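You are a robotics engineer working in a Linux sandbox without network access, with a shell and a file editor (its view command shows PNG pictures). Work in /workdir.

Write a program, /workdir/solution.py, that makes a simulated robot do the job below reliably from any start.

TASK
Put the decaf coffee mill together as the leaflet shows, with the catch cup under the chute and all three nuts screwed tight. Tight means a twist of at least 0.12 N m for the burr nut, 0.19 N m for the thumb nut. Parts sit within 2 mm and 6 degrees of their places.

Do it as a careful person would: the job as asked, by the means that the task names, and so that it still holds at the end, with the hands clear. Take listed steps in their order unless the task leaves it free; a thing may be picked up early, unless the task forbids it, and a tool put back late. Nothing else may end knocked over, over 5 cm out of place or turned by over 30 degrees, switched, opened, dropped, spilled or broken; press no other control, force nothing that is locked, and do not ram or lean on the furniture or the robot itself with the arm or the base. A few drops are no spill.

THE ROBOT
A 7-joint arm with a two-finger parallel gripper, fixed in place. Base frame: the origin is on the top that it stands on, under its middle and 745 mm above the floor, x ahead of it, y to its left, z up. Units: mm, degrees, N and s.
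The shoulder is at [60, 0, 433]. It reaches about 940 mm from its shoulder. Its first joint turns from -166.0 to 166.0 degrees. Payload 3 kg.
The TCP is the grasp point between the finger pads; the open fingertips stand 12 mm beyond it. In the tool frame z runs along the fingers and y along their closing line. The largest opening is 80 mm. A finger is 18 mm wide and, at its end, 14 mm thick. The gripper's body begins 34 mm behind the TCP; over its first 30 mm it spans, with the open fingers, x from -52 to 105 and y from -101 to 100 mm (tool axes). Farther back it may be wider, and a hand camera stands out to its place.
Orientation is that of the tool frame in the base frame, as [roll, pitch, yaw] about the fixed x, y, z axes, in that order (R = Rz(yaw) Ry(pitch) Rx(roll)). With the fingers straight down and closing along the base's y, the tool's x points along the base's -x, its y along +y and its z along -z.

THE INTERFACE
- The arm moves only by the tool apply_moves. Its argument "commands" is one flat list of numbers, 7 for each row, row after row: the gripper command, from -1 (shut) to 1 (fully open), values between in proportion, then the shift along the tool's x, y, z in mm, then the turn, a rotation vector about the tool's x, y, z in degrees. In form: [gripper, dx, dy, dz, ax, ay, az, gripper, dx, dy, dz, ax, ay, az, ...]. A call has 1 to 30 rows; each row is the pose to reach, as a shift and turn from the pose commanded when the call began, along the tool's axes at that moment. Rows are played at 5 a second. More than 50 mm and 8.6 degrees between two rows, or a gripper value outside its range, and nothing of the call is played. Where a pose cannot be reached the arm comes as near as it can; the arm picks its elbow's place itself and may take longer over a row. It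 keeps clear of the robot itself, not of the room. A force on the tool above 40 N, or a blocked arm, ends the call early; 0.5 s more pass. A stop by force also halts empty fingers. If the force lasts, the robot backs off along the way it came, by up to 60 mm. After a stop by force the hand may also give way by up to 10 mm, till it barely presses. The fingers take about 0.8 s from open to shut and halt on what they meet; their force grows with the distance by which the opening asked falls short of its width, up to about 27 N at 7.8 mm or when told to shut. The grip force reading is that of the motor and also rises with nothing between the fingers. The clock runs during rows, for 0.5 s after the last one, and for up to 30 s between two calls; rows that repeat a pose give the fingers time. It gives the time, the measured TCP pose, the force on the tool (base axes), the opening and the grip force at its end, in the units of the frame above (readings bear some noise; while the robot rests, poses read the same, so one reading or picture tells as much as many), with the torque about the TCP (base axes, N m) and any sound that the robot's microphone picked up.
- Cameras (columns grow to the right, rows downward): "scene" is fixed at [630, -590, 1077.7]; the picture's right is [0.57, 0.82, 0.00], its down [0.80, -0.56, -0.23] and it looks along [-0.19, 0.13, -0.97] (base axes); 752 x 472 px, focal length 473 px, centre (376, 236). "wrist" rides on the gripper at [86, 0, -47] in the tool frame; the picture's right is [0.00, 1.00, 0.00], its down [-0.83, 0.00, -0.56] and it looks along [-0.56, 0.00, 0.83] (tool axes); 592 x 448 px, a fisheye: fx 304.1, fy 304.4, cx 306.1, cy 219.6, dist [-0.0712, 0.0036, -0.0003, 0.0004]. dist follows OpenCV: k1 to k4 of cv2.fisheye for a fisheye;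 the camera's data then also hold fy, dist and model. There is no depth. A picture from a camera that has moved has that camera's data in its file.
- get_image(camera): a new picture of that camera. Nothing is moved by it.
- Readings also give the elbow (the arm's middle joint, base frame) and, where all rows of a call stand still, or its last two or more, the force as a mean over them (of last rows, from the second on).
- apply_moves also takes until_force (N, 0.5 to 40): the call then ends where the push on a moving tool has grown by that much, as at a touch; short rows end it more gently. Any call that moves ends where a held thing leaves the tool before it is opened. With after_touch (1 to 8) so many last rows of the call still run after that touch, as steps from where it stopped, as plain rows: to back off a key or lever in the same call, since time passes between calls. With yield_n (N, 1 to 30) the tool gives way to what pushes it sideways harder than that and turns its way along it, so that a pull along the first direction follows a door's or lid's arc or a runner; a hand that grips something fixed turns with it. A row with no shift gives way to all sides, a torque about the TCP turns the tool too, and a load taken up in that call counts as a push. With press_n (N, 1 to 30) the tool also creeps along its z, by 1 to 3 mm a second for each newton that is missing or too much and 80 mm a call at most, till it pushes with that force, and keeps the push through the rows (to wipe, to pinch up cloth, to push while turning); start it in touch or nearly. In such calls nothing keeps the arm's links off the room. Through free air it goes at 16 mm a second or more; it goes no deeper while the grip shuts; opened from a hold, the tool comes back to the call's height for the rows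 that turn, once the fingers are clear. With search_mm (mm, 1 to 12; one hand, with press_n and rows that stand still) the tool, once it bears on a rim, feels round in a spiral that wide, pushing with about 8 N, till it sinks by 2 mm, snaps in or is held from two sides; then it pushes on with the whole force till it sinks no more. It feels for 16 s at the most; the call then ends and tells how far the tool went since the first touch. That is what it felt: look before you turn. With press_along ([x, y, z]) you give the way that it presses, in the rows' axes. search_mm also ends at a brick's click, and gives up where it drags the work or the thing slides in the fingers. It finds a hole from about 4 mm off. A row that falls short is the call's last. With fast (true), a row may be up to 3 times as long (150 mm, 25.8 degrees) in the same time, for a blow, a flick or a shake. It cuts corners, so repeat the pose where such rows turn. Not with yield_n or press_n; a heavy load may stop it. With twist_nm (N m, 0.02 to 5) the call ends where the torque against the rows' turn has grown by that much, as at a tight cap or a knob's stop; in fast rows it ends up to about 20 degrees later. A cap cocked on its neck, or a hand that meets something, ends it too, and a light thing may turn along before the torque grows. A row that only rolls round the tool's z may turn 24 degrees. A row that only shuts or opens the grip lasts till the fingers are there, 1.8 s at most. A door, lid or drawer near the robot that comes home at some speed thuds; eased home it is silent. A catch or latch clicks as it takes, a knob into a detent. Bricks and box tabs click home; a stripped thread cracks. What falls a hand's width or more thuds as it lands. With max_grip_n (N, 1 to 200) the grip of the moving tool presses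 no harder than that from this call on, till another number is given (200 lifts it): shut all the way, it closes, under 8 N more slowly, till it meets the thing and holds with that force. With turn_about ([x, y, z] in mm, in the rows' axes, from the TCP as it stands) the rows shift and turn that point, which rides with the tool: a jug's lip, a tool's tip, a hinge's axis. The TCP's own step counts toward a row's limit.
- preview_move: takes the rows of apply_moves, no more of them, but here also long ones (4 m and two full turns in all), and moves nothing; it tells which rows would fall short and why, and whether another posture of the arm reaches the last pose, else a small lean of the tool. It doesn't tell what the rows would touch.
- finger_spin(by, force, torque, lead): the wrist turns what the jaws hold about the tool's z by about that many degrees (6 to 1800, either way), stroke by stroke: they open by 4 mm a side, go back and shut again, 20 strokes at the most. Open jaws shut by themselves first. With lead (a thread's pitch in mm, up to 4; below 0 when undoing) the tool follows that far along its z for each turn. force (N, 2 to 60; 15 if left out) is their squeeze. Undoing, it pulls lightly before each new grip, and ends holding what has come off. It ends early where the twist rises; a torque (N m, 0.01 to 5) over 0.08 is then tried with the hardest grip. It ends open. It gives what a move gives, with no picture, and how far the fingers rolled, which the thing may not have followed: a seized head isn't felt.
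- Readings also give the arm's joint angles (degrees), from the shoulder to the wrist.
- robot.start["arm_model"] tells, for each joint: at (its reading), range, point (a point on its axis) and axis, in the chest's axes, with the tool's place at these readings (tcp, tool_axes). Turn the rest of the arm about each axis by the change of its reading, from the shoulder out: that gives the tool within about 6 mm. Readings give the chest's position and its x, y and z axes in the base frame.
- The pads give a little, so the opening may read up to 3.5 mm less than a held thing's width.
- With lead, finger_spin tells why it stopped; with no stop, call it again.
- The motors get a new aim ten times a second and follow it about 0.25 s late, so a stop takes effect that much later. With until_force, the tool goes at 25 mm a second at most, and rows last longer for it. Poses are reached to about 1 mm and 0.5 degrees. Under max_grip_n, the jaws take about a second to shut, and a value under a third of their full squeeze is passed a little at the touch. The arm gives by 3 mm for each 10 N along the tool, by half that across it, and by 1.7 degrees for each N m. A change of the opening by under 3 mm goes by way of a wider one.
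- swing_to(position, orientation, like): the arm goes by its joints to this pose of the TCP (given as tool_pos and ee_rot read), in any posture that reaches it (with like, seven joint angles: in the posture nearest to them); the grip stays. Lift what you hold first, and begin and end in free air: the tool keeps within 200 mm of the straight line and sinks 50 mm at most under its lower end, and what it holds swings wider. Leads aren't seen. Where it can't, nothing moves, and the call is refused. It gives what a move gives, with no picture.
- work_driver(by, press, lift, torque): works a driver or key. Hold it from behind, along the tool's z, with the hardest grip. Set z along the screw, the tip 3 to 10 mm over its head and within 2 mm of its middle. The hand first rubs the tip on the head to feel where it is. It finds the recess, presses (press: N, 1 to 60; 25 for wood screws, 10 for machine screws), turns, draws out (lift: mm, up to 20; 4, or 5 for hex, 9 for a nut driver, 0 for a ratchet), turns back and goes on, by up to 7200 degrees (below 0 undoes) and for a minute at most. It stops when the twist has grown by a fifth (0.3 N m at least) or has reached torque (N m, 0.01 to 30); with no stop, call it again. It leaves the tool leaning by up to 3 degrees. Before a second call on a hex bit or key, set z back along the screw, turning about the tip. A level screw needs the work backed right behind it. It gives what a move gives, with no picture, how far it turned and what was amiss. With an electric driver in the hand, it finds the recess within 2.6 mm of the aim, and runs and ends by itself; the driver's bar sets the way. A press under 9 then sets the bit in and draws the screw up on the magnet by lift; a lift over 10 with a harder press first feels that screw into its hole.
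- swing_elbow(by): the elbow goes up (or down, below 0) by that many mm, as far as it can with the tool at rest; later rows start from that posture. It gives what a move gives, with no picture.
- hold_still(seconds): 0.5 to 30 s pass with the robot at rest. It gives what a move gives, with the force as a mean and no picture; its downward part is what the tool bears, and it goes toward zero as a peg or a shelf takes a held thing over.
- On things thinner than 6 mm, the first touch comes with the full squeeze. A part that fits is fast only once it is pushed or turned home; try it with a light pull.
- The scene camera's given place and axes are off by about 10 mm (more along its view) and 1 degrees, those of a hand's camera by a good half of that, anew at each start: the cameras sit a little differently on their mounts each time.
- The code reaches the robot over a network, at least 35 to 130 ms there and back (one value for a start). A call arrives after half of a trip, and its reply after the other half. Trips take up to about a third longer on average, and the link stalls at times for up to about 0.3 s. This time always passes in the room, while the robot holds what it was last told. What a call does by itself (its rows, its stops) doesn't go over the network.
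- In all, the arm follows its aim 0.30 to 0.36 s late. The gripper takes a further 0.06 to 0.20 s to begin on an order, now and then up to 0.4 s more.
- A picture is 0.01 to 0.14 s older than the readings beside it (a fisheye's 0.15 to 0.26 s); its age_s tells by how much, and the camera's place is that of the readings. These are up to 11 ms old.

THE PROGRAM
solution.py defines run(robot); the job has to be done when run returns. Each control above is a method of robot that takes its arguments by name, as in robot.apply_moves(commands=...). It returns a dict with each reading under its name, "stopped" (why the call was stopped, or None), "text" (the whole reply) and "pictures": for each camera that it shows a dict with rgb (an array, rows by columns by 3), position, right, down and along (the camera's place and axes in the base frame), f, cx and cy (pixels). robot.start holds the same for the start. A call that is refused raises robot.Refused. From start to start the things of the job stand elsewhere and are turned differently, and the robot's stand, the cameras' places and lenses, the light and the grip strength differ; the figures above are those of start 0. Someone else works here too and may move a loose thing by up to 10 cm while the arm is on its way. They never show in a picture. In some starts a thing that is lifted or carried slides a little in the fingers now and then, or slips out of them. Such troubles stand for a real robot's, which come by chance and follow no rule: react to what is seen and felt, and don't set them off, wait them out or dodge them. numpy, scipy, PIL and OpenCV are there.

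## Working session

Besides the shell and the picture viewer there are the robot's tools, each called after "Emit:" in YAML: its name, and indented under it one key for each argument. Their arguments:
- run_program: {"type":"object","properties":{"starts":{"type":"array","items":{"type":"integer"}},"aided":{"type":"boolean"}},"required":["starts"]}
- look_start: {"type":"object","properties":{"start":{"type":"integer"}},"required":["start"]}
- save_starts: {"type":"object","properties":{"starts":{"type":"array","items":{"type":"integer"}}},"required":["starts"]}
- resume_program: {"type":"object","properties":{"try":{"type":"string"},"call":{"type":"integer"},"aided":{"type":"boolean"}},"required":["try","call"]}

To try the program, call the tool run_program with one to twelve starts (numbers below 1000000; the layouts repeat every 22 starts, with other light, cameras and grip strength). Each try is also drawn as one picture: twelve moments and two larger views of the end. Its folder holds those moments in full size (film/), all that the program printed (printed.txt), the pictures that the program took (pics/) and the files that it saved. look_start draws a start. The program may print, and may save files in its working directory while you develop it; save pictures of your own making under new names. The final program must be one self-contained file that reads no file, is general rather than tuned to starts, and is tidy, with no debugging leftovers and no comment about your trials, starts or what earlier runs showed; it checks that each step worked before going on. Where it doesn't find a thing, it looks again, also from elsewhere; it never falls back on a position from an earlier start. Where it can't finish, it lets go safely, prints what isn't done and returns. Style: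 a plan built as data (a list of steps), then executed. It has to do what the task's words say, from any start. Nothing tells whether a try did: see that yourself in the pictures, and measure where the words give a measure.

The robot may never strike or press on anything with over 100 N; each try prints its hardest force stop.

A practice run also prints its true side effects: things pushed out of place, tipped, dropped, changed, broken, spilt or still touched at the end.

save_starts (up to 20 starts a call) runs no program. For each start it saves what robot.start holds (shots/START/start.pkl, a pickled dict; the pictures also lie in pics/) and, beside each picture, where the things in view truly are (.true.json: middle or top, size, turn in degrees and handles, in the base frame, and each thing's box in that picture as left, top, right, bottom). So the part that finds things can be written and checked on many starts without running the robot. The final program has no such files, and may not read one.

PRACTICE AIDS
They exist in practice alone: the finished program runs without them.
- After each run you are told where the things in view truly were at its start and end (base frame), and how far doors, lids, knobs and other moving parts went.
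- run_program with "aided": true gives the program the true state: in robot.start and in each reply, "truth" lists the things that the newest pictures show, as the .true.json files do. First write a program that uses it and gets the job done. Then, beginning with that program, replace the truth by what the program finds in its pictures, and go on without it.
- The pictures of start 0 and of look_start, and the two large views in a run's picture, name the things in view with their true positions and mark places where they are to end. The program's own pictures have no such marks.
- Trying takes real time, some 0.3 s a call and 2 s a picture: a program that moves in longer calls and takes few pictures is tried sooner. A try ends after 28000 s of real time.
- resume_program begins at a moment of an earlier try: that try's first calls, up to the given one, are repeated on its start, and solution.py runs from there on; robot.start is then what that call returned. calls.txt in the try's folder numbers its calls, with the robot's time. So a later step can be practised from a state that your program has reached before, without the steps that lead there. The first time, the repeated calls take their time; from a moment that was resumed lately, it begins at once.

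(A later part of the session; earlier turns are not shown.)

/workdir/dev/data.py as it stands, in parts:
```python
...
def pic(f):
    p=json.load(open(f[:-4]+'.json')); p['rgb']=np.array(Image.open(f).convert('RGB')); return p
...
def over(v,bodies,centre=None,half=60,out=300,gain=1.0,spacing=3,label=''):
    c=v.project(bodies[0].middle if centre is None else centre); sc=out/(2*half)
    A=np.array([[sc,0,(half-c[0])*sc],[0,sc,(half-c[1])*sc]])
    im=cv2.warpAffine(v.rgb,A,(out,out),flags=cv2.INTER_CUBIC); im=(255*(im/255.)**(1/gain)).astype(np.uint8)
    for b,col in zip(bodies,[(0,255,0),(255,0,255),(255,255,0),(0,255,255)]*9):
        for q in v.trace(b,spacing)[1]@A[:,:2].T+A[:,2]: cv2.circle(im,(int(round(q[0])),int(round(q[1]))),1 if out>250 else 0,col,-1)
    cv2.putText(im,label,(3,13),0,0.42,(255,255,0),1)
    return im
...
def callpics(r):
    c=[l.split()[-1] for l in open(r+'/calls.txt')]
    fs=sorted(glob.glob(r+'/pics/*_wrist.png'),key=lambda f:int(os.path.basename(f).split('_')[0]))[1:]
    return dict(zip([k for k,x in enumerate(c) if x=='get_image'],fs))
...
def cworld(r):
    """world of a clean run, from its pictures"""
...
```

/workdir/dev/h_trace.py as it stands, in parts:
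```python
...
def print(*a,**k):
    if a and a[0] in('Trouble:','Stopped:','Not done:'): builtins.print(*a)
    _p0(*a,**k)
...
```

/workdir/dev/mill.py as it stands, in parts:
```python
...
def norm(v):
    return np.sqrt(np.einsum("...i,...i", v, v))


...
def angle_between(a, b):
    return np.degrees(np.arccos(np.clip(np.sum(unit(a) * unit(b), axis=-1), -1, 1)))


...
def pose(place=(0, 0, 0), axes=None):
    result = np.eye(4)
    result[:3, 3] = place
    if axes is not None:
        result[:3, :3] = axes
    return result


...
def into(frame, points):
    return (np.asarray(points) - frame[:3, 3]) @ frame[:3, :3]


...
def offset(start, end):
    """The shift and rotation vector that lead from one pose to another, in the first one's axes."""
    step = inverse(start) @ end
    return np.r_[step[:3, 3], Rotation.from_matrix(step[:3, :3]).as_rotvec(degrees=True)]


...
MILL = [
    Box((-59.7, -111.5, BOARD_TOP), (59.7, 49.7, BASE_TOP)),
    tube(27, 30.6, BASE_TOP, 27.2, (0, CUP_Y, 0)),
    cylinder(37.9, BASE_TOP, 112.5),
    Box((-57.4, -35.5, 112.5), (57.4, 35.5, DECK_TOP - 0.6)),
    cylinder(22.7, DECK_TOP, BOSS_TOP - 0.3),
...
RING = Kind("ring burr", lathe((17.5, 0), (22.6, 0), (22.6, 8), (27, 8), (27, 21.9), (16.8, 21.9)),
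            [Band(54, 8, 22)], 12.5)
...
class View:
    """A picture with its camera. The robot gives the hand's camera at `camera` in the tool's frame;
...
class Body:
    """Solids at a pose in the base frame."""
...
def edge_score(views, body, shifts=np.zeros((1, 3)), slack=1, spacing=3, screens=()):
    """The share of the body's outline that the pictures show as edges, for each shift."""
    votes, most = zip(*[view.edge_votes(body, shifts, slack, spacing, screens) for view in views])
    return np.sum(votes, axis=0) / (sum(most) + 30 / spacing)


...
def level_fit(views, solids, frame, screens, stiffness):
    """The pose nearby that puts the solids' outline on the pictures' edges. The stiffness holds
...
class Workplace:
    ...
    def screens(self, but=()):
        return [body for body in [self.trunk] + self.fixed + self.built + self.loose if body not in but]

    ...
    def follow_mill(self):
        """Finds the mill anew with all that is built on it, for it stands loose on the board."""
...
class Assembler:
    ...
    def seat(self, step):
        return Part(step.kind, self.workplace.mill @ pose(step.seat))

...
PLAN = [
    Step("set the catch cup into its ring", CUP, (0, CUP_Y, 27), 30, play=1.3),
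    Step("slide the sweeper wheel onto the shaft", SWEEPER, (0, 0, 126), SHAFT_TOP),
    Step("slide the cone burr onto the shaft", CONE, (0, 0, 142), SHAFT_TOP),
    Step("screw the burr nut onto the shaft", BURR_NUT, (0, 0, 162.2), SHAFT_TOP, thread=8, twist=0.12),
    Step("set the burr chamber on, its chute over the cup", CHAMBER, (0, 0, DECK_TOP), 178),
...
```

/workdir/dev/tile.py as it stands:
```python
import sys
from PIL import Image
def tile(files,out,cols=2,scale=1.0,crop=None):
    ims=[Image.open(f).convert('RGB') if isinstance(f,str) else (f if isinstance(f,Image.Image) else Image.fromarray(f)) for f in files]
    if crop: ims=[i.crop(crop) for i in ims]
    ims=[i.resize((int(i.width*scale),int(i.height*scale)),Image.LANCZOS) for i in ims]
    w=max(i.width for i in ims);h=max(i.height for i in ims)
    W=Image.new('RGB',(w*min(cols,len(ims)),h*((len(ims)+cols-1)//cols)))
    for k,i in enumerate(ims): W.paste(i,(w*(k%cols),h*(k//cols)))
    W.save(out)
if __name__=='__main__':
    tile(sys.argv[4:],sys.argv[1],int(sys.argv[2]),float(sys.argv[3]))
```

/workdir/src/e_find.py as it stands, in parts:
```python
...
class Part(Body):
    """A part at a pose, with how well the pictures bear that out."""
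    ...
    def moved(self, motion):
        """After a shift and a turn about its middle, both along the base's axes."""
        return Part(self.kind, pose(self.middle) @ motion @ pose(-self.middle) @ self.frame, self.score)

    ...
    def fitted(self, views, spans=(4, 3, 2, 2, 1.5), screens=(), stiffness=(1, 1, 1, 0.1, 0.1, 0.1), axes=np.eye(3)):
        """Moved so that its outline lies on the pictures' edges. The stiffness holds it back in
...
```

```bash
cd /workdir && cat src/d_sight.py src/c_parts.py
```

```text
# ---------------------------------------------------------------------------------------------
# Pictures, and fitting models to them
# ---------------------------------------------------------------------------------------------

def sample(image, pixels):
    """The image between its pixels."""
    flat = np.clip(pixels.reshape(len(pixels), -1, 2), -9999, 9999).astype(np.float32)
    values = cv2.remap(image, flat, None, cv2.INTER_LINEAR)
    return values.reshape(pixels.shape[:-1] + image.shape[2:])


def redness(rgb):
    return np.log((rgb[..., 0] + 4.0) / (rgb[..., 2] + 4.0))


class View:
    """A picture with its camera. The robot gives the hand's camera at `camera` in the tool's frame;
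    `mount` corrects that place."""

    BINS = 8

    def __init__(self, picture, mount=np.eye(4), opening=80, camera=HAND_CAMERA):
        self.rgb = np.ascontiguousarray(picture["rgb"], np.uint8)
        self.size = np.array(self.rgb.shape[1::-1])
        axes = np.array([picture["right"], picture["down"], picture["along"]], float).T
        self.given = pose(picture["position"], Rotation.from_matrix(axes).as_matrix())
        self.focal = np.array([picture["f"], picture.get("fy", picture["f"])])
        self.centre = np.array([picture["cx"], picture["cy"]])
        self.bend = np.r_[picture["dist"][::-1], 1] if "dist" in picture else None
        self.tool = self.given @ inverse(camera)
        self.opening = opening
        self.edge_maps = {}
        self.remount(mount)
        self.cast = np.percentile(redness(self.rgb[self.free > 0][::50]), 70)

    def remount(self, mount):
        self.frame = self.given @ mount
        self.eye = self.frame[:3, 3]
        on_hand = self.bend is not None
        self.free = self.uncovered([Body(fingers(self.opening) + HAND_BODY[:1], self.tool)] * on_hand)

    def uncovered(self, bodies):
        """A mask of the pixels within the lens's circle that the bodies leave free."""
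        grid = np.mgrid[1.5:self.size[1]:4, 1.5:self.size[0]:4][::-1].transpose(1, 2, 0)
        free = norm(grid - self.centre) < 0.97 * self.focal[0]
        far = self.eye + 2000 * self.rays(grid)
        for body in bodies:
            free[free] = ~body.hides(self.eye, far[free])
        free = cv2.resize(free.astype(np.uint8), tuple(self.size), interpolation=cv2.INTER_NEAREST)
        return cv2.erode(free, np.ones((9, 9)), borderValue=0)

    def project(self, points, frame=None):
        local = into(self.frame if frame is None else frame, points)
        if self.bend is None:
            scale = 1 / np.maximum(local[..., 2], 1e-3)
        else:
            across = np.maximum(norm(local[..., :2]), 1e-9)
            theta = np.minimum(np.arctan2(across, local[..., 2]), 1.5)
            scale = theta * np.polyval(self.bend, theta * theta) / across
        return local[..., :2] * scale[..., None] * self.focal + self.centre

    def rays(self, pixels):
        flat = (pixels - self.centre) / self.focal
        out = np.maximum(norm(flat), 1e-9)
        theta = np.arctan(out)
        for _ in range(0 if self.bend is None else 8):
            theta = out / np.polyval(self.bend, theta * theta)
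        local = np.concatenate([flat * (np.sin(theta) / out)[..., None], np.cos(theta)[..., None]], -1)
        return local @ self.frame[:3, :3].T

    def index(self, pixels):
        column, row = np.moveaxis(np.clip(pixels + 0.5, 0, self.size - 1).astype(np.int32), -1, 0)
        return row, column

    def shows(self, points, screens=()):
        """Which points are in the picture, hidden neither by the hand nor by the screening bodies."""
        seen = self.free[self.index(self.project(points))] > 0
        for body in screens:
            seen[seen] = ~body.hides(self.eye, points[seen])
        return seen

    def tint(self, points):
        """How much redder than blue the points look, rid of the camera's cast."""
        return redness(self.rgb[self.index(self.project(points))]) - self.cast

    def warm(self, points):
        return self.tint(points) > 0.14

    def grain(self, point):
        """The size of a pixel at that point."""
        return norm(point - self.eye) / self.focal[0]

    def trace(self, body, spacing, screens=()):
        """A body's visible outline: its points, their pixels and the normals in the picture."""
        step = spacing * self.grain(body.middle)
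        points, along = outline(body.solids, into(body.frame, self.eye), step)
        points, along = carry(body.frame, points), along @ body.frame[:3, :3].T
        seen = self.shows(points, screens)
        points, along = points[seen], along[seen]
        pixels = self.project(points)
        return points, pixels, unit(self.project(points + 0.1 * along) - pixels)[:, ::-1] * (1, -1)

    def edge_map(self, slack):
        """For each direction, how clearly an edge runs within `slack` pixels, from 0 to 255."""
        if slack not in self.edge_maps:
            image = cv2.GaussianBlur(self.rgb.astype(np.float32), (0, 0), 0.7)
            dx, dy = (cv2.Scharr(image, -1, *order) / 32 for order in ((1, 0), (0, 1)))
            level = 1.5 + cv2.blur(image.mean(axis=2), (5, 5)) / 40
            strongest = np.sqrt(np.sum(dx * dx + dy * dy, axis=2)) + 1e-3
            crisp = np.clip(strongest / cv2.dilate(strongest, np.ones((3, 3))), 0, 1) ** 4
            excess = np.maximum(strongest - 0.5 * cv2.blur(np.minimum(strongest, 3 * level), (9, 9)), 0)
            clear = crisp * excess ** 2 / (excess ** 2 + level ** 2)
            maps = []
            for way in heading(180 * np.arange(self.BINS) / self.BINS).astype(np.float32):
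                agree = np.clip(norm(dx * way[0] + dy * way[1]) / strongest / 0.97, 0, 1) ** 8
                wide = cv2.dilate(255 * clear * agree, np.ones((2 * slack + 1,) * 2))
                maps.append(cv2.GaussianBlur(wide, (0, 0), 0.4 + 0.4 * slack).astype(np.uint8))
            self.edge_maps[slack] = np.array(maps)
        return self.edge_maps[slack]

    def evidence(self, pixels, normals, slack):
        bins = np.round(bearing(normals.T) * self.BINS / 180).astype(int) % self.BINS
        return self.edge_map(slack)[(bins, *self.index(pixels))].sum(axis=-1) / 255

    def edge_votes(self, body, shifts, slack, spacing, screens=()):
        """The edge evidence summed along the body's outline for each shift, and the most possible."""
        points, pixels, normals = self.trace(body, spacing, screens)
        if body.reach < 0.3 * norm(body.middle - self.eye):
            moved = self.project(body.middle + shifts) - self.project(body.middle)
            pixels = pixels.astype(np.float32) + moved[:, None].astype(np.float32)
        else:
            pixels = self.project(points + shifts[:, None])
        return self.evidence(pixels, normals, slack), len(points)

    def nearest_edges(self, pixels, normals, span):
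        """How far along each normal the likeliest edge lies, and a weight for how clear it is."""
        steps = np.arange(-span - 1, span + 1.01, 0.5)
        line = pixels[:, None] + steps[:, None] * normals[:, None]
        side = (normals[:, ::-1] * (1, -1))[:, None]
        profile = np.mean([sample(self.rgb, line + k * side) for k in (-1.2, 0, 1.2)], axis=0)
        profile = ndimage.gaussian_filter1d(profile, 0.8, axis=1, mode="nearest")
        slope = norm(profile[:, 2:] - profile[:, :-2])
        peak = (slope[:, 1:-1] >= slope[:, 2:]) & (slope[:, 1:-1] > slope[:, :-2])
        merit = peak * np.sqrt(slope[:, 1:-1]) * np.exp(-0.5 * (steps[2:-2] / (0.6 * span)) ** 2)
        best, rows = merit.argmax(axis=1), np.arange(len(pixels))
        before, top, after = (slope[rows, best + k] for k in range(3))
        shift = np.clip(0.25 * (before - after) / np.minimum(before - 2 * top + after, -1e-6), -0.5, 0.5)
        level = 1.5 + profile.mean(axis=(1, 2)) / 40
        return steps[best + 2] + shift, peak.any(axis=1) * np.clip((top / level - 0.6) / 1.5, 0, 1)


class Body:
    """Solids at a pose in the base frame."""

    def __init__(self, solids, frame=np.eye(4)):
        self.solids, self.frame = solids, frame
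        self.middles = carry(self.frame, [solid.middle for solid in self.solids])
        self.reaches = np.array([solid.reach for solid in self.solids])
        self.middle = self.middles[0]
        self.reach = np.max(norm(self.middles - self.middle) + self.reaches)

    def hides(self, eye, points):
        rays, toward = unit(points - eye), self.middles - eye
        miss = np.sum(toward ** 2, axis=1) - np.maximum(rays @ toward.T, 0) ** 2
        near = [solid for solid, met in zip(self.solids, (miss < self.reaches ** 2).any(axis=0)) if met]
        if not near:
            return np.zeros(len(points), bool)
        return hidden(near, into(self.frame, eye), into(self.frame, points))

    def clearance(self, points, radii, enough):
        """The least gap between the body and the balls, or `enough` if that is less."""
        low, high = points.min(axis=0), points.max(axis=0)
        apart = norm(self.middles - np.clip(self.middles, low, high)) - self.reaches - radii.max()
        for k in np.flatnonzero(apart < enough):
            near = norm(points - self.middles[k]) - radii < self.reaches[k] + enough
            if near.any():
                gaps = self.solids[k].distance(into(self.frame, points[near])) - radii[near]
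                enough = min(enough, gaps.min())
        return enough


def edge_score(views, body, shifts=np.zeros((1, 3)), slack=1, spacing=3, screens=()):
    """The share of the body's outline that the pictures show as edges, for each shift."""
    votes, most = zip(*[view.edge_votes(body, shifts, slack, spacing, screens) for view in views])
    return np.sum(votes, axis=0) / (sum(most) + 30 / spacing)


def edge_equations(view, body, span, screens=(), spacing=2.5, search=0):
    """For the outline's points: how many pixels each lies off its edge, how that changes as the
    point moves, and its weight. The outline as a whole may first move by `search` pixels."""
    points, pixels, normals = view.trace(body, spacing, screens)
    if not len(points):
        return points, points, np.zeros(0), np.zeros(0)
    slopes = np.stack([np.sum((view.project(points + 0.01 * axis) - pixels) * normals, axis=1)
                       for axis in (X, Y, Z)], axis=1) / 0.01
    moves = lattice(around(search, 1.5), around(search, 1.5)).reshape(-1, 2)
    move = moves[view.evidence(pixels + moves[:, None], normals, 2).argmax()] if search else moves[0]
    misses, weights = view.nearest_edges(pixels + move, normals, span)
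    return points, slopes, misses + normals @ move, weights


def motion_terms(frame, points, slopes):
    """The same slopes for a shift and a turn (degrees) in the axes of a frame."""
    slopes = slopes @ frame[:3, :3]
    return np.hstack([slopes, np.radians(np.cross(into(frame, points), slopes))])


def robust_step(terms, misses, weights, scale, stiffness, strain=0):
    """The step that cancels the misses, with no regard to outliers, held back by springs."""
    step = np.zeros(terms.shape[1])
    for widen in (3, 2, 1.5, 1, 1, 1):
        trust = weights / (1 + ((misses - terms @ step) / (widen * scale)) ** 2) ** 2
        step = np.linalg.solve(terms.T @ (terms * trust[:, None]) + np.diag(stiffness),
                               terms.T @ (trust * misses) - stiffness * strain)
    return step


def level_fit(views, solids, frame, screens, stiffness):
    """The pose nearby that puts the solids' outline on the pictures' edges. The stiffness holds
    them back in the two level shifts and in the turn."""
    strain = np.zeros(3)
    for span in (4, 3, 2, 1.5):
        equations = [edge_equations(view, Body(solids, frame), span, screens) for view in views]
        points, slopes, misses, weights = map(np.concatenate, zip(*equations))
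        terms = motion_terms(frame, points, slopes)[:, [0, 1, 5]]
        step = robust_step(terms, misses, weights, 0.25 * span, np.array(stiffness), strain)
        frame, strain = frame @ pose((*step[:2], 0)) @ turn(Z, step[2]), strain + step
    return frame


def calibrate(views, mill, mount):
    """Fits the mill's pose and the hand camera's mount together."""
    for span, search in ((6, 18), (5, 12), (4, 6), (3, 3), (2, 0), (2, 0), (1.5, 0), (1.5, 0)):
        rows = []
        for view, solids in itertools.product(views, (MILL, BOARD)):
            screens = [Body(MILL, mill), Body(ROBOT_PLATE)] if solids is BOARD else []
            points, slopes, misses, weights = edge_equations(view, Body(solids, mill), span, screens, 4, search)
            rows.append((np.hstack([motion_terms(mill, points, slopes)[:, [0, 1, 5]],
                                    -motion_terms(view.frame, points, slopes)]), misses, weights))
        terms, misses, weights = map(np.concatenate, zip(*rows))
        step = robust_step(terms, misses, weights, 0.25 * span, np.array([1, 1, 5, 5, 5, 5, 50, 50, 50]))
        mill, mount = mill @ pose((*step[:2], 0)) @ turn(Z, step[2]), mount @ nudge(step[3:])
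        for view in views:
            view.remount(mount)
    return mill, mount


def find_board(views):
    """The pose of the blue board's middle, up to a half turn; None if too little of it shows."""
    cell, half = 5, 1100
    ground = lattice(np.arange(-half, half + 1, cell), np.arange(-half, half + 1, cell), [BOARD_TOP])[:, :, 0]
    blue, seen = np.zeros((2, *ground.shape[:2]), np.float32)
    for view in views:
        weight = view.shows(ground) / view.grain(ground) ** 3
        blue += weight * (view.tint(ground) < -0.35)
        seen += weight
    evidence = np.where(seen > 0, np.minimum(2 * blue / (seen + 1e-9), 1) - 0.3, 0).astype(np.float32)
    length, depth = (2 * BOARD_HALF[:2] / cell).astype(int) | 1
    best, frame = 0.3, None
    for yaw in np.arange(0, 180, 1.0):
        at = (carry(turn(Z, yaw), ground)[..., 1::-1] + half) / cell
        score = cv2.blur(sample(evidence, at), (depth, length))
        if score.max() > best:
            best, frame = score.max(), turn(Z, yaw) @ pose(ground.reshape(-1, 3)[score.argmax()] * (1, 1, 0))
    return frame


def best_standing(views, solids, frame, xs, ys, yaws, slack, spacing, screens=()):
    """The score and pose at which the solids match best, among shifts and turns on the table."""
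    shifts = lattice(xs, ys, [0]).reshape(-1, 3) @ frame[:3, :3].T
    found = []
    for yaw in yaws:
        scores = edge_score(views, Body(solids, frame @ turn(Z, yaw)), shifts, slack, spacing, screens)
        found.append((scores.max(), pose(shifts[scores.argmax()]) @ frame @ turn(Z, yaw)))
    return max(found, key=lambda entry: entry[0])


def find_mill(views, board):
    """The mill's rough pose on the board."""
    tries = [best_standing(views, MILL, board @ turn(Z, half_turn) @ pose(-BOARD_MIDDLE),
                           around(24, 4), around(24, 4), (-2, 0, 2), 3, 6) for half_turn in (0, 180)]
    return max(tries, key=lambda entry: entry[0])[1]


def find_leaflet(views, mill):
    """The score and pose of the leaflet that stands behind the board."""
    tries = [best_standing(views, LEAFLET, mill @ pose((x, 290, 0)), around(60, 10), around(130, 8),
                           around(30, 2), 3, 14) for x in around(480, 120)]
    tries = [best_standing(views, LEAFLET, frame, around(12, 2), around(12, 2), around(3, 0.5), 1, 8)
             for _, frame in tries]
    return max(tries, key=lambda entry: entry[0])


def find_table(views, board):
    """The table's top, whose front edge runs along the board."""
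    rim = [Box((-500, 0, -1), (500, 1, 0))]
    edge = best_standing(views, rim, board @ pose((0, -310, 0)), [0], around(80, 1), [0], 1, 8)[1]
    return Body([Box((-900, 0, -30), (900, 800, 0))], edge)


@dataclass
class Band:
    """Where the pads can hold a part: how wide it is there, and between which heights."""
    width: float
    low: float
    high: float
    spins: tuple = (0,)      # the hand's turns about the part's z
    shifts: tuple = (0,)     # and its shifts along the part's x


@dataclass(eq=False)
class Kind:
    """A kind of part. Its frame has the origin in the middle of its underside, and z up."""
    name: str
    solids: list
    bands: list              # the best one first
    balance: float           # the height of its centre of mass
    warm: bool = False       # brass, wood or red, as against steel or black
    clarity: float = 0.71    # the share of its outline that shows as edges in plain sight
    period: int = 0          # the turn about z after which it looks the same; 0 if it is round
    keyed: bool = False      # whether that turn matters at its place
    reversible: bool = False
    extras: tuple = ()       # solids that the fingers keep out of, but that have no outline

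    def __post_init__(self):
        self.skin = skin(self.solids, 4)
        self.hull = self.skin[ConvexHull(self.skin).vertices]
        self.hull = self.hull if len(self.hull) > 8 else skin(self.solids, 7)
        self.height = self.skin[:, 2].max()
        self.middle = self.height / 2 * Z
        self.reach = norm(self.skin - self.middle).max()
        ups = heading(np.arange(181))[:, [1, 2, 0]]
        self.poise = np.max((self.balance * Z - self.skin) @ ups.T, axis=0)
        self.rests = sorted({self.comes_to_rest(tilt) for tilt in range(0, 181, 15)})

    def comes_to_rest(self, tilt):
        """The tilt at which it ends when it is let go at the given one on level ground."""
        tilt = int(round(tilt))
        while True:
            near = np.arange(max(tilt - 3, 0), min(tilt + 4, 181))
            lowest = int(near[self.poise[near].argmin()])
            if lowest == tilt:
                return tilt
            tilt = lowest


def lathe(*profile):
    return [Round(profile)]


CUP = Kind("catch cup", lathe((0, 0), (26.1, 0), (26.1, 62), (24.6, 62), (24.6, 2), (0, 2)), [Band(52, 0, 62)], 26)
SWEEPER = Kind("sweeper wheel", lathe((4.6, 0), (21, 0), (21, 3.5), (9, 3.5), (9, 15.7), (4.6, 15.7)),
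               [Band(18, 8, 16), Band(42, 0, 3.5)], 4.5, warm=True, extras=(tube(9, 20.5, 3, 8),))
CONE = Kind("cone burr", lathe((4.5, 0), (14.8, 0), (14.8, 6.5), (9.4, 20), (4.5, 20)), [Band(29.6, 0, 6.5)], 8.5)
BURR_NUT = Kind("burr nut", lathe((4.5, 0), (11, 0), (11, 12.8), (8, 15.9), (0, 15.9), (0, 15.4), (4.5, 15.4)),
                [Band(22, 0, 12.8)], 8, clarity=0.64)
CHAMBER = Kind("burr chamber",
               [tube(24.2, 29, 0, 31.9), Prism([(-64, 3), (-27, 3), (-27, 22), (-54, 18), (-64, 10)], 9.5)],
               [Band(58, 0, 32, spins=tuple(range(0, 360, 15)))], 14.5, period=360, keyed=True)
RING = Kind("ring burr", lathe((17.5, 0), (22.6, 0), (22.6, 8), (27, 8), (27, 21.9), (16.8, 21.9)),
            [Band(54, 8, 22)], 12.5)
SPRING = Kind("spring", [Coil(6.5, 0.9, 46, 10)], [Band(14.8, 0, 46)], 23, clarity=0.42, period=360, reversible=True)
PLATE = Kind("bridge plate",
             [Box((-58, -28, 0), (58, 28, 7.8), holes=[(0, 0, 18), (-POST_X, 0, 4.8), (POST_X, 0, 4.8)])],
             [Band(56, 0, 8, shifts=(0, 14, -14, 30, -30, 46, -46)),
              Band(42.4, 0, 8, spins=(90,), shifts=(36.8, -36.8))],
             4, warm=True, clarity=0.8, period=180, keyed=True, reversible=True)
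THUMB_NUT = Kind("thumb nut", lathe((4.6, 0), (7.6, 0), (7.6, 4), (12.85, 4), (12.85, 14), (4.6, 14)),
                 [Band(25.7, 4, 14)], 8.3, warm=True, clarity=0.75)
HOPPER = Kind("hopper", lathe((0, 0), (17, 0), (17, 6.7), (20.8, 6.7), (20.8, 22.2), (30, 42.6), (30, 78.9),
                              (27.5, 78.9), (0, 1)), [Band(60, 43, 79), Band(41.6, 7, 22)], 40, clarity=0.62)
LID = Kind("hopper lid", lathe((0, 0), (26, 0), (26, 7), (30, 7), (30, 11), (28.6, 12.9), (8.8, 12.9), (8.8, 29.1),
                               (6.8, 31), (0, 31)), [Band(17.6, 13, 29), Band(60, 7, 11)], 8.7, warm=True)
STOCK = [CUP, SWEEPER, CONE, BURR_NUT, CHAMBER, RING, SPRING, SPRING, PLATE, THUMB_NUT, THUMB_NUT, HOPPER, LID]
```

```bash
cd /workdir && cat > dev/k5.py <<'EOF'
import sys
sys.path.insert(0,'dev')
from data import *
r='runs/046_start157'; W=cworld(r); F=callpics(r); M=W.mill
V=lambda c,o=62: View(pic(F[c-1]),W.mount,o)
vs=[V(c,30) for c in (280,283,286)]
W.built=[Part(st.kind,W.mill@pose(st.seat)) for st in PLAN[:3]]
W.look_round=lambda *a,**k: vs
W.follow_mill(); print(offset(M,W.mill), W.mill[:3,3]); M=W.mill
W.built=[Part(st.kind,W.mill@pose(st.seat)) for st in PLAN[:5]]
step=PLAN[5]; seat=Part(step.kind,M@pose(step.seat))
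shifts = np.arange(-2, step.entry - step.seat[2] + 3, 0.5)[:, None] * Z
ims=[]
for cs in ((365,),(365,369,373,377)):
    views=[V(c) for c in cs]
    sc=edge_score(views,seat,shifts,screens=W.screens())
    seen=seat.moved(pose(shifts[(sc-norm(shifts)/500).argmax()])).fitted(views,screens=W.screens(),stiffness=(100,100,3,30,30,3))
    print(sc[::2],seen.score,seen.middle-seat.middle,seen.tilt)
for v in views:
    print(edge_score([v],seat,screens=W.screens())/RING.clarity)
    ims+=[over(v,[seat],half=80,out=320,gain=1.8,spacing=400)]
for v in views: ims+=[over(v,[seat],half=80,out=320,gain=1.8)]
Image.fromarray(np.vstack([np.hstack(ims[:4]),np.hstack(ims[4:])])).save('v/k5.png')
EOF
python3 dev/k5.py; cat src/e_find.py
```

```text
[0.28 0.47 0.   0.   0.   0.02] [366.99  50.48   0.  ]
[0.23 0.24 0.22 0.21 0.19 0.18 0.15 0.12 0.12 0.12 0.11 0.1  0.11 0.12 0.11 0.12 0.14 0.14 0.13 0.1  0.06 0.07 0.08 0.08 0.12 0.14 0.12 0.14 0.16 0.13 0.1  0.08 0.09
 0.11 0.09 0.08 0.09 0.09 0.1 ] 0.233268894412225 [-0.01 -0.01 -1.05] 0.031002373573332118
[0.28 0.28 0.27 0.26 0.24 0.22 0.19 0.16 0.15 0.14 0.14 0.13 0.13 0.12 0.12 0.13 0.15 0.15 0.15 0.13 0.1  0.08 0.08 0.1  0.11 0.11 0.1  0.12 0.13 0.12 0.1  0.08 0.07
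 0.08 0.08 0.08 0.08 0.07 0.07] 0.389766047263976 [-0.17 -0.44 -1.74] 0.20494317396792672
[0.31]
[0.43]
[0.31]
[0.45]


# ---------------------------------------------------------------------------------------------
# Finding the parts
# ---------------------------------------------------------------------------------------------

SURE, LIKELY, FAIR, FAINT = 0.85, 0.7, 0.55, 0.3         # scores of a match; a part in plain sight has about 1


class Part(Body):
    """A part at a pose, with how well the pictures bear that out."""

    def __init__(self, kind, frame, score=0.0):
        super().__init__(kind.solids, frame)
        self.kind, self.score = kind, score
        self.tilt = angle_between(frame[:3, 2], Z)

    def moved(self, motion):
        """After a shift and a turn about its middle, both along the base's axes."""
        return Part(self.kind, pose(self.middle) @ motion @ pose(-self.middle) @ self.frame, self.score)

    def turned(self, motion):
        """After a turn about its middle, along its own axes."""
        return Part(self.kind, self.frame @ pose(self.kind.middle) @ motion @ pose(-self.kind.middle), self.score)

    def rests_level(self):
        """Whether it lies as it would on level ground."""
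        return min(abs(self.tilt - rest) for rest in self.kind.rests) < 1

    def gap_to(self, bodies):
        return clearance(bodies, self.frame, self.kind.skin, 0, 30)

    def rated(self, views, screens=()):
        score = edge_score(views, self, screens=screens)[0]
        points = carry(self.frame, self.kind.skin[::3])
        warm = np.concatenate([view.warm(points[view.shows(points, screens)]) for view in views])
        agrees = (warm.sum() > 0.4 * len(warm)) == self.kind.warm
        return Part(self.kind, self.frame, score / self.kind.clarity * (1 if agrees else 0.6))

    def fitted(self, views, spans=(4, 3, 2, 2, 1.5), screens=(), stiffness=(1, 1, 1, 0.1, 0.1, 0.1), axes=np.eye(3)):
        """Moved so that its outline lies on the pictures' edges. The stiffness holds it back in
        each shift and turn along the axes."""
        part, strain, stiffness = self, np.zeros(6), np.array(stiffness)
        for span in spans:
            equations = [edge_equations(view, part, span, screens) for view in views]
            points, slopes, misses, weights = map(np.concatenate, zip(*equations))
            terms = motion_terms(pose(part.middle, axes), points, slopes)
            step = robust_step(terms, misses, weights, 0.25 * span, stiffness, 0.2 * strain)
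            part, strain = part.moved(nudge(np.r_[axes @ step[:3], axes @ step[3:]])), strain + step
        return part.rated(views, screens)


class Spot:
    """A place where a part may lie, with the pictures that show it best and the ground under it."""

    HALF = 150

    def __init__(self, place, views, bodies, count=5):
        self.place, self.bodies, self.views = place, bodies, []
        merits = {view: view.grain(place) ** -2 for view in views if view.shows(place[None], bodies)[0]}
        while merits and len(self.views) < count:
            best = max(merits, key=merits.get)
            self.views.append(best)
            merits = {view: merit * min(0.3 + angle_between(view.eye - place, best.eye - place) / 40, 1)
                      for view, merit in merits.items() if view is not best}
        patch = place + lattice(around(15, 3), around(15, 3), [0]).reshape(-1, 3)
        self.warmth = np.sum([view.warm(patch).mean() / len(self.views) for view in self.views])
        cells = lattice(around(self.HALF, 2), around(self.HALF, 2), [0])[:, :, 0] + place * (1, 1, 0)
        sky = place + 1e4 * Z
        self.ground = np.zeros(cells.shape[:2], np.float32)
        for body in bodies:
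            for solid, middle in zip(body.solids, body.middles):
                if solid not in PEGS and middle[2] < place[2] + 5 and norm(middle - place) < solid.reach + 80:
                    share = solid.hit(into(body.frame, sky), (cells.reshape(-1, 3) - sky) @ body.frame[:3, :3])
                    heights = (1 - share.reshape(self.ground.shape)) * sky[2]
                    self.ground = np.maximum(self.ground, np.where(heights < place[2] + 15, heights, 0))

    def may_hold(self, kind):
        return bool(self.views) and (self.warmth > 0.12 if kind.warm else self.warmth < 0.4)

    def ground_under(self, points):
        cell = np.clip((points[..., :2] - self.place[:2] + self.HALF + 1) / 2, 0, self.HALF).astype(int)
        return self.ground[cell[..., 0], cell[..., 1]]

    def slid(self, part, radius, slack):
        """The part at the place on the ground, within the radius, where it matches best."""
        grain = np.mean([view.grain(self.place) for view in self.views])
        steps = around(radius, (1 + slack) * grain)
        shifts = lattice(steps, steps, [0]).reshape(-1, 3)
        shifts = shifts[norm(shifts) <= radius + 1]
        hull = carry(part.frame, part.kind.hull)
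        hull = hull[hull[:, 2] < hull[:, 2].min() + 14]
        shifts[:, 2] = np.max(self.ground_under(hull + shifts[:, None]) - hull[:, 2], axis=1)
        scores = edge_score(self.views[:4], part, shifts, slack, max(3, 0.18 * part.kind.reach / grain))
        return Part(part.kind, pose(shifts[scores.argmax()]) @ part.frame, scores.max())

    def spun(self, part, radius):
        """The part at the turn about its own axis at which it matches best."""
        step = 7.5 if part.kind.keyed else 45
        flips = [0] if part.kind.reversible else [0, 180]
        tries = [self.slid(part.turned(turn(X, flip) @ turn(Z, spin)), radius, 2 if part.kind.keyed else 0)
                 for spin in np.arange(0, part.kind.period, step) for flip in flips]
        return best_of(tries) or part

    def search(self, kind, tilts, radius):
        """The best match for a part of that kind at one of the tilts."""
        step = tilt_step(kind)
        upright = Part(kind, pose(self.place - kind.middle))
        if kind.keyed:
            upright, radius = self.spun(upright, radius), 25
            upright = upright.turned(turn(Y, 180)) if upright.tilt > 90 else upright
        tries = [self.slid(upright.moved(turn(heading(way), tilt)), radius, 3)
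                 for tilt in tilts for way in 360 * spaced(360 * np.sin(np.radians(tilt)), step)]
        tries = sorted(tries, key=lambda part: -part.score)[:6]
        tries = [self.spun(part, 4).fitted(self.views, (6, 4, 3), self.bodies) for part in tries]
        return best_of([self.settled(part) for part in sorted(tries, key=lambda part: -part.score)[:2]])

    def settled(self, part):
        """Fitted closely. A part that lies nearly as it would on level ground is taken to lie so."""
        if part.kind.reversible and part.tilt > 90:
            part = part.turned(turn(X, 180))
        part = self.judged(part.fitted(self.views, screens=self.bodies))
        rest = min(part.kind.rests, key=lambda tilt: abs(tilt - part.tilt))
        level = part.moved(turn(unit(np.cross(Z, part.frame[:3, 2])), rest - part.tilt))
        if abs(rest - part.tilt) < 10 and abs(self.hover(level)) < 3:
            level = level.moved(pose(-self.hover(level) * Z))
            level = self.judged(level.fitted(self.views, (2, 1.5, 1.5), self.bodies, (1, 1, 1e7, 1e7, 1e7, 0.1)))
            part = level if level.score > part.score - 0.03 else part
        return part

    def judged(self, part):
        """With less of a score if it floats, or is sunk into something."""
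        fault = max(abs(self.hover(part)), -part.gap_to(self.bodies))
        return Part(part.kind, part.frame, part.score * np.interp(fault, (1.8, 4), (1, 0.7)))

    def hover(self, part):
        """How high the part is over the ground."""
        hull = carry(part.frame, part.kind.hull)
        ground = np.min([self.ground_under(hull + side) for side in 2 * heading(np.arange(45, 360, 90))], axis=0)
        return np.min(hull[:, 2] - ground)


def best_of(parts):
    return max(parts, key=lambda part: part.score, default=None)


def tilt_step(kind):
    return np.clip(500 / kind.solids[0].reach, 12, 22)


def likely_tilts(kind, tier):
    """Upright, then as it may rest on level ground, then leaning, then anyhow."""
    rests = [tilt for tilt in kind.rests[1:] if tilt <= 90 or not kind.reversible]
    anyhow = np.arange(0, 90 if kind.reversible else 180, tilt_step(kind))
    return ([0], rests + list(anyhow[1:3]), anyhow[3:])[tier]


def raised_places(views, board, area, table, outlined, covered):
    """Places within the area (low and high corner in the board's frame) at which the pictures agree
    on edges above the ground that no known body accounts for. The clearest come first."""
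    cell = 2
    grid = carry(board, lattice(*[np.arange(area[0][k], area[1][k], cell) for k in (0, 1)], [0])[:, :, 0])
    size = grid.shape[1::-1]
    coarse = cv2.resize(grid, None, fx=0.2, fy=0.2, interpolation=cv2.INTER_AREA)
    layers = []
    for view in views:
        known = view.uncovered([table])
        for body in outlined + [table]:
            known[view.index(view.trace(body, 1)[1])] = 1
        free = view.free * view.uncovered(covered) * (1 - cv2.dilate(known, np.ones((9, 9))))
        weight = np.minimum((view.eye[2] / norm(coarse - view.eye) / view.grain(coarse)) ** 2, 1.5)
        layers.append((view, cv2.resize(weight, size)[..., None].astype(np.float32),
                       np.dstack([view.edge_map(1).max(axis=0) / 255 * free, free]).astype(np.float32)))
    relief, height = np.zeros((2, *grid.shape[:2]))
    for z in np.arange(area[0][2], area[1][2], cell):
        sums = sum(weight * sample(image, cv2.resize(view.project(coarse + z * Z).astype(np.float32), size))
                   for view, weight, image in layers)
        score = sums[..., 0] / (sums[..., 1] + 0.6) - 0.3
        better = score > relief
        points = grid[better] + z * Z
        better[better] = np.min([solid.distance(into(body.frame, points))
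                                 for body in outlined for solid in body.solids], axis=0) > 4
        relief[better], height[better] = score[better], z
    relief = np.minimum(relief, 2 * ndimage.median_filter(relief, 9, mode="constant"))
    smooth, height = (cv2.GaussianBlur(image, (0, 0), 8 / cell) for image in (relief, relief * height))
    peaks = (smooth == ndimage.maximum_filter(smooth, 30 // cell)) & (smooth > 0.04)
    places = grid[peaks] + (height[peaks] / smooth[peaks])[:, None] * Z
    return places[np.argsort(-smooth[peaks])]


def identify(spots, kinds, least, known=()):
    """The parts of those kinds that lie at the spots, but for the known ones."""
    kinds, found, tries = list(kinds), [], []
    for tier in range(3):
        for spot in spots:
            if not any(covers(part, spot.place) for part in found):
                tries += [spot.search(kind, likely_tilts(kind, tier), 6 + 0.8 * kind.solids[0].reach)
                          for kind in set(kinds) if spot.may_hold(kind)]
        tries = [part for part in tries if all(norm(part.middle - other.middle) > 8 for other in known)]
        for part in sorted(tries, key=lambda part: (0.5 - part.score) * part.kind.clarity * part.kind.reach ** 0.5):
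            enough = least if tier == 2 else max(least, SURE)
            if part.kind in kinds and part.score > enough and not any(overlap(part, other) for other in found):
                kinds.remove(part.kind)
                found.append(part)
    return found


def covers(part, place):
    """Whether the place lies within the part as seen from above."""
    points = np.vstack([carry(part.frame, part.kind.skin * (share, share, 1)) for share in (1, 0.6, 0.2)])
    return norm((points - place)[:, :2]).min() < 6


def overlap(part, other):
    return covers(other, part.middle) or covers(part, other.middle) or part.gap_to([other]) < -2.5


def as_held(view, part, tool):
    """The held part as the picture shows it: it may have slid down, or swung between the pads."""
    level = unit(np.cross(Z, tool[:3, 1]))
    axes = np.array([level, tool[:3, 1], np.cross(level, tool[:3, 1])]).T
    shifts = np.arange(0, 14, 0.5)[:, None] * axes[:, 2]
    tries = [part.fitted([view], (2, 1.5, 1.5), (), (1e4, 300, 300, 1e5, 1e5, 30), axes)]
    for lean in around(36, 6):
        slid = Part(part.kind, tool @ turn(Y, lean) @ inverse(tool) @ part.frame)
        slid = slid.moved(pose(shifts[np.argmax(edge_score([view], slid, shifts, 2) - norm(shifts) / 200)]))
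        stiffness = (100, 300, 3, 1e4, 3, 10) if lean else (1e4, 300, 3, 1e5, 1e5, 30)
        slid = slid.fitted([view], stiffness=stiffness, axes=axes)
        if not lean or angle_between(slid.frame[:3, 2], part.frame[:3, 2]) > 7:
            tries.append(Part(part.kind, slid.frame, slid.score - (0.33 if lean else 0.06)))
    return best_of(tries)
```

View /workdir/v/k5.png

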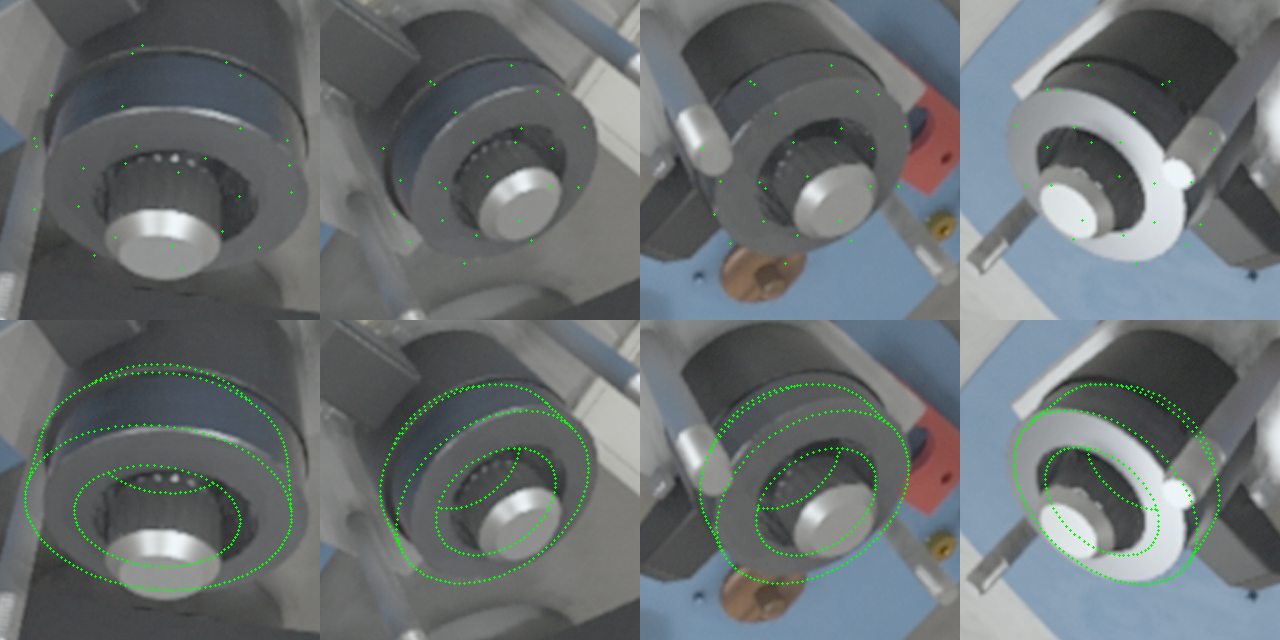

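```bash
cd /workdir && cat > dev/k6.py <<'EOF'
import sys
sys.path.insert(0,'dev')
from data import *
r='runs/046_start157'; W=cworld(r); F=callpics(r); M0=W.mill
V=lambda c,o=62: View(pic(F[c-1]),W.mount,o)
Ms=[]
for n,cs,o in ((4,(280,283,286),30),(5,(324,327,331),66),(6,(369,373,377),62)):
    vs=[V(c,o) for c in cs]
    W.built=[Part(st.kind,W.mill@pose(st.seat)) for st in PLAN[:n]]
    W.look_round=lambda *a,**k: vs
    W.follow_mill(); print(offset(M0,W.mill), W.mill[:3,3]); Ms.append(W.mill)
ims=[]
for c,M,k in ((306,Ms[0],4),(312,Ms[0],4),(321,Ms[1],4),(349,Ms[1],5),(356,Ms[1],5),(365,Ms[2],5)):
    v=V(c,58); print(c,into(M,v.tool[:3,3]),angle_between(v.tool[:3,2],-Z), offset(M,level_fit([v],MILL,Ms[0],W.built[:k],(30,30,1e7)))[:2])
    ims.append(over(v,[Body(MILL,M)],centre=v.tool[:3,3]+30*v.tool[:3,2],half=170,out=420,gain=1.8,spacing=6,label=str(c)))
Image.fromarray(np.vstack([np.hstack(ims[:3]),np.hstack(ims[3:])])).save('v/k5.png')
EOF
python3 dev/k6.py
```

```text
[0.28 0.46 0.   0.   0.   0.03] [366.99  50.49   0.  ]
[-0.39  1.79  0.    0.    0.   -1.01] [366.53  49.07   0.  ]
[-0.76  1.7   0.    0.    0.   -1.22] [366.85  48.88   0.  ]
306 [-331.02  -27.07   92.44] 14.818631088541153 [0. 0.]
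312 [ -0.51   0.66 231.37] 15.013103232152147 [-0.18  0.31]
321 [ -0.14   1.29 231.42] 15.707258267819357 [ 0.76 -0.99]
349 [-334.31 -235.74   74.34] 12.303631026164782 [ 0.7  -1.32]
356 [  0.5   -1.91 217.05] 14.9426834944991 [ 0.55 -1.17]
365 [ -2.93   1.74 216.76] 15.141929695468296 [ 0.73 -1.08]
```

View /workdir/v/k5.png

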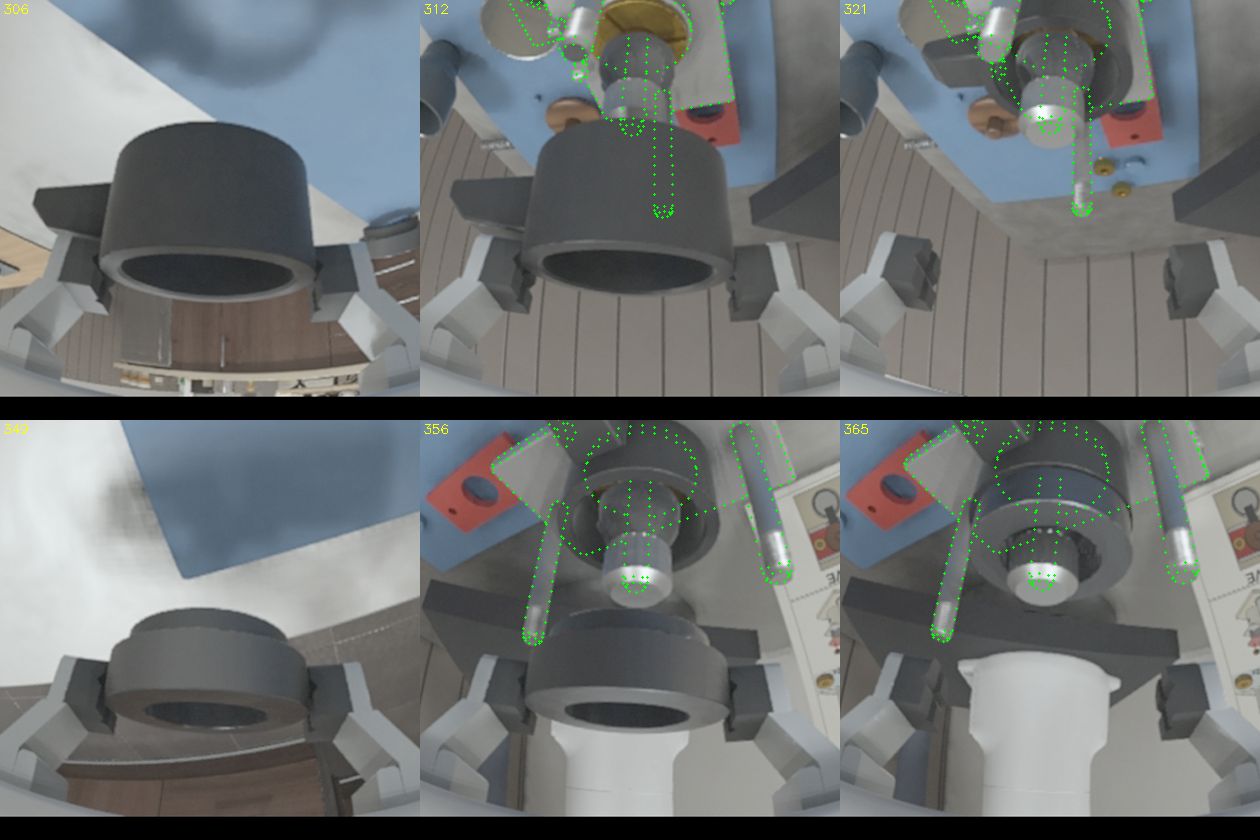

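```bash
cd /workdir && awk '{printf "%s:%s:%s ", $1, $2, substr($4,1,5)} NR%10==0{print ""}' runs/046_start164/calls.txt | sed -n 56,74p; grep -h "look_at_seat" runs/045*/log.txt | cut -c1-150 | head -5
```

```text
551:1350.6:apply 552:1357.7:apply 553:1359.5:apply 554:1364.0:apply 555:1365.3:apply 556:1369.7:apply 557:1371.2:apply 558:1373.3:apply 559:1374.8:apply 560:1381.6:apply 
561:1383.3:apply 562:1387.8:apply 563:1389.3:apply 564:1390.5:apply 565:1391.8:apply 566:1392.9:apply 567:1394.3:apply 568:1401.8:apply 569:1403.1:apply 570:1404.7:apply 
571:1406.5:swing 572:1407.6:hold_ 573:1407.7:get_i 574:1411.2:swing 575:1412.3:hold_ 576:1412.4:get_i 577:1416.2:swing 578:1417.3:hold_ 579:1417.4:get_i 580:1420.1:hold_ 
581:1420.2:get_i 582:1422.6:swing 583:1423.7:hold_ 584:1423.8:get_i 585:1427.5:swing 586:1428.6:hold_ 587:1428.7:get_i 588:1432.1:swing 589:1433.2:hold_ 590:1433.2:get_i 
591:1436.5:apply 592:1438.8:swing 593:1439.8:hold_ 594:1439.9:get_i 595:1442.7:apply 596:1444.4:apply 597:1446.9:apply 598:1448.0:hold_ 599:1448.1:get_i 600:1454.2:swing 
601:1455.8:hold_ 602:1457.3:hold_ 603:1458.9:hold_ 604:1461.4:swing 605:1462.5:hold_ 606:1462.6:get_i 607:1466.1:swing 608:1467.2:hold_ 609:1467.2:get_i 610:1470.8:swing 
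611:1471.9:hold_ 612:1472.0:get_i 613:1475.8:swing 614:1476.9:hold_ 615:1477.0:get_i 616:1480.5:swing 617:1481.5:hold_ 618:1481.6:get_i 619:1485.1:swing 620:1486.2:hold_ 
621:1486.3:get_i 622:1490.0:swing 623:1491.1:hold_ 624:1491.1:get_i 625:1496.3:swing 626:1497.4:hold_ 627:1497.4:get_i 628:1501.6:swing 629:1502.6:hold_ 630:1502.7:get_i 
631:1507.0:swing 632:1508.1:hold_ 633:1508.1:get_i 634:1511.2:swing 635:1513.0:swing 636:1514.1:hold_ 637:1514.2:get_i 638:1517.9:swing 639:1519.0:hold_ 640:1519.0:get_i 
641:1522.5:swing 642:1523.5:hold_ 643:1523.6:get_i 644:1527.9:swing 645:1529.0:hold_ 646:1529.0:get_i 647:1531.4:swing 648:1532.5:hold_ 649:1532.5:get_i 650:1534.6:swing 
651:1535.7:hold_ 652:1535.8:get_i 653:1537.8:swing 654:1538.9:hold_ 655:1539.0:get_i 656:1542.0:swing 657:1543.1:hold_ 658:1543.1:get_i 659:1545.9:swing 660:1546.9:hold_ 
661:1547.0:get_i 662:1550.6:swing 663:1551.6:hold_ 664:1551.7:get_i 665:1554.5:swing 666:1555.6:hold_ 667:1555.6:get_i 668:1558.8:swing 669:1561.1:swing 670:1562.2:hold_ 
671:1562.3:get_i 672:1564.5:swing 673:1565.5:hold_ 674:1565.6:get_i 675:1568.1:swing 676:1569.2:hold_ 677:1569.3:get_i 678:1573.3:swing 679:1574.4:hold_ 680:1574.5:get_i 
681:1577.0:swing 682:1578.1:hold_ 683:1578.2:get_i 684:1581.3:swing 685:1582.6:hold_ 686:1582.6:get_i 687:1585.5:swing 688:1586.5:hold_ 689:1586.6:get_i 690:1593.1:swing 
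691:1594.2:hold_ 692:1594.3:get_i 693:1606.6:swing 694:1608.9:swing 695:1610.0:hold_ 696:1610.0:get_i 697:1612.5:swing 698:1614.2:swing 699:1615.3:hold_ 700:1615.3:get_i 
701:1618.2:swing 702:1619.3:hold_ 703:1619.3:get_i 704:1622.0:swing 705:1623.7:swing 706:1624.8:hold_ 707:1624.8:get_i 708:1629.5:swing 709:1630.6:hold_ 710:1630.6:get_i 
711:1634.9:swing 712:1635.9:hold_ 713:1636.0:get_i 714:1643.6:swing 715:1645.0:swing 716:1646.1:hold_ 717:1646.1:get_i 718:1648.9:swing 719:1650.6:swing 720:1651.6:hold_ 
721:1651.7:get_i 722:1655.3:swing 723:1657.7:swing 724:1658.7:hold_ 725:1658.8:get_i 726:1664.9:swing 727:1667.4:swing 728:1669.8:swing 729:1670.9:hold_ 730:1670.9:get_i 
731:1674.5:swing 732:1675.6:hold_ 733:1675.7:get_i 734:1678.6:swing 735:1679.6:hold_ 736:1679.7:get_i 737:1683.5:swing 738:1684.6:hold_ 739:1684.6:get_i 740:1687.8:swing 
   look_at_seat [ 0.1  0.1 -0.3] z 27.7 catch cup [ 267.7 -424.6   58.7] tilt 0.4 sc 0.84 pic31 TRUE d=[-0.7 -0.4 -0.7] tilt 0
   look_at_seat [ 0.1  0.2 -0.5] z 125.5 sweeper wheel [ 195.7 -424.3  133.4] tilt 0.1 sc 0.81 pic38 TRUE d=[-0.7 -0.7  0.6] tilt 0
   look_at_seat [ 0.1 -0.1  0.5] z 142.5 cone burr [ 195.7 -424.6  152.5] tilt 0.1 sc 0.72 pic45 TRUE d=[-0.7 -0.4 -0.5] tilt 0
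   look_at_seat [-0.1 -0.   0.4] z 163.6 burr nut [ 195.4 -424.1  171.6] tilt 0.0 sc 0.69 pic55 TRUE d=[-0.4 -0.9 -1.6] tilt 0
   look_at_seat [0.3 0.5 0.3] z 119.3 burr chamber [ 213.3 -423.8  135.3] tilt 0.1 sc 1.06 pic62 TRUE d=[-1.3 -0.2  0.7] tilt 0
```

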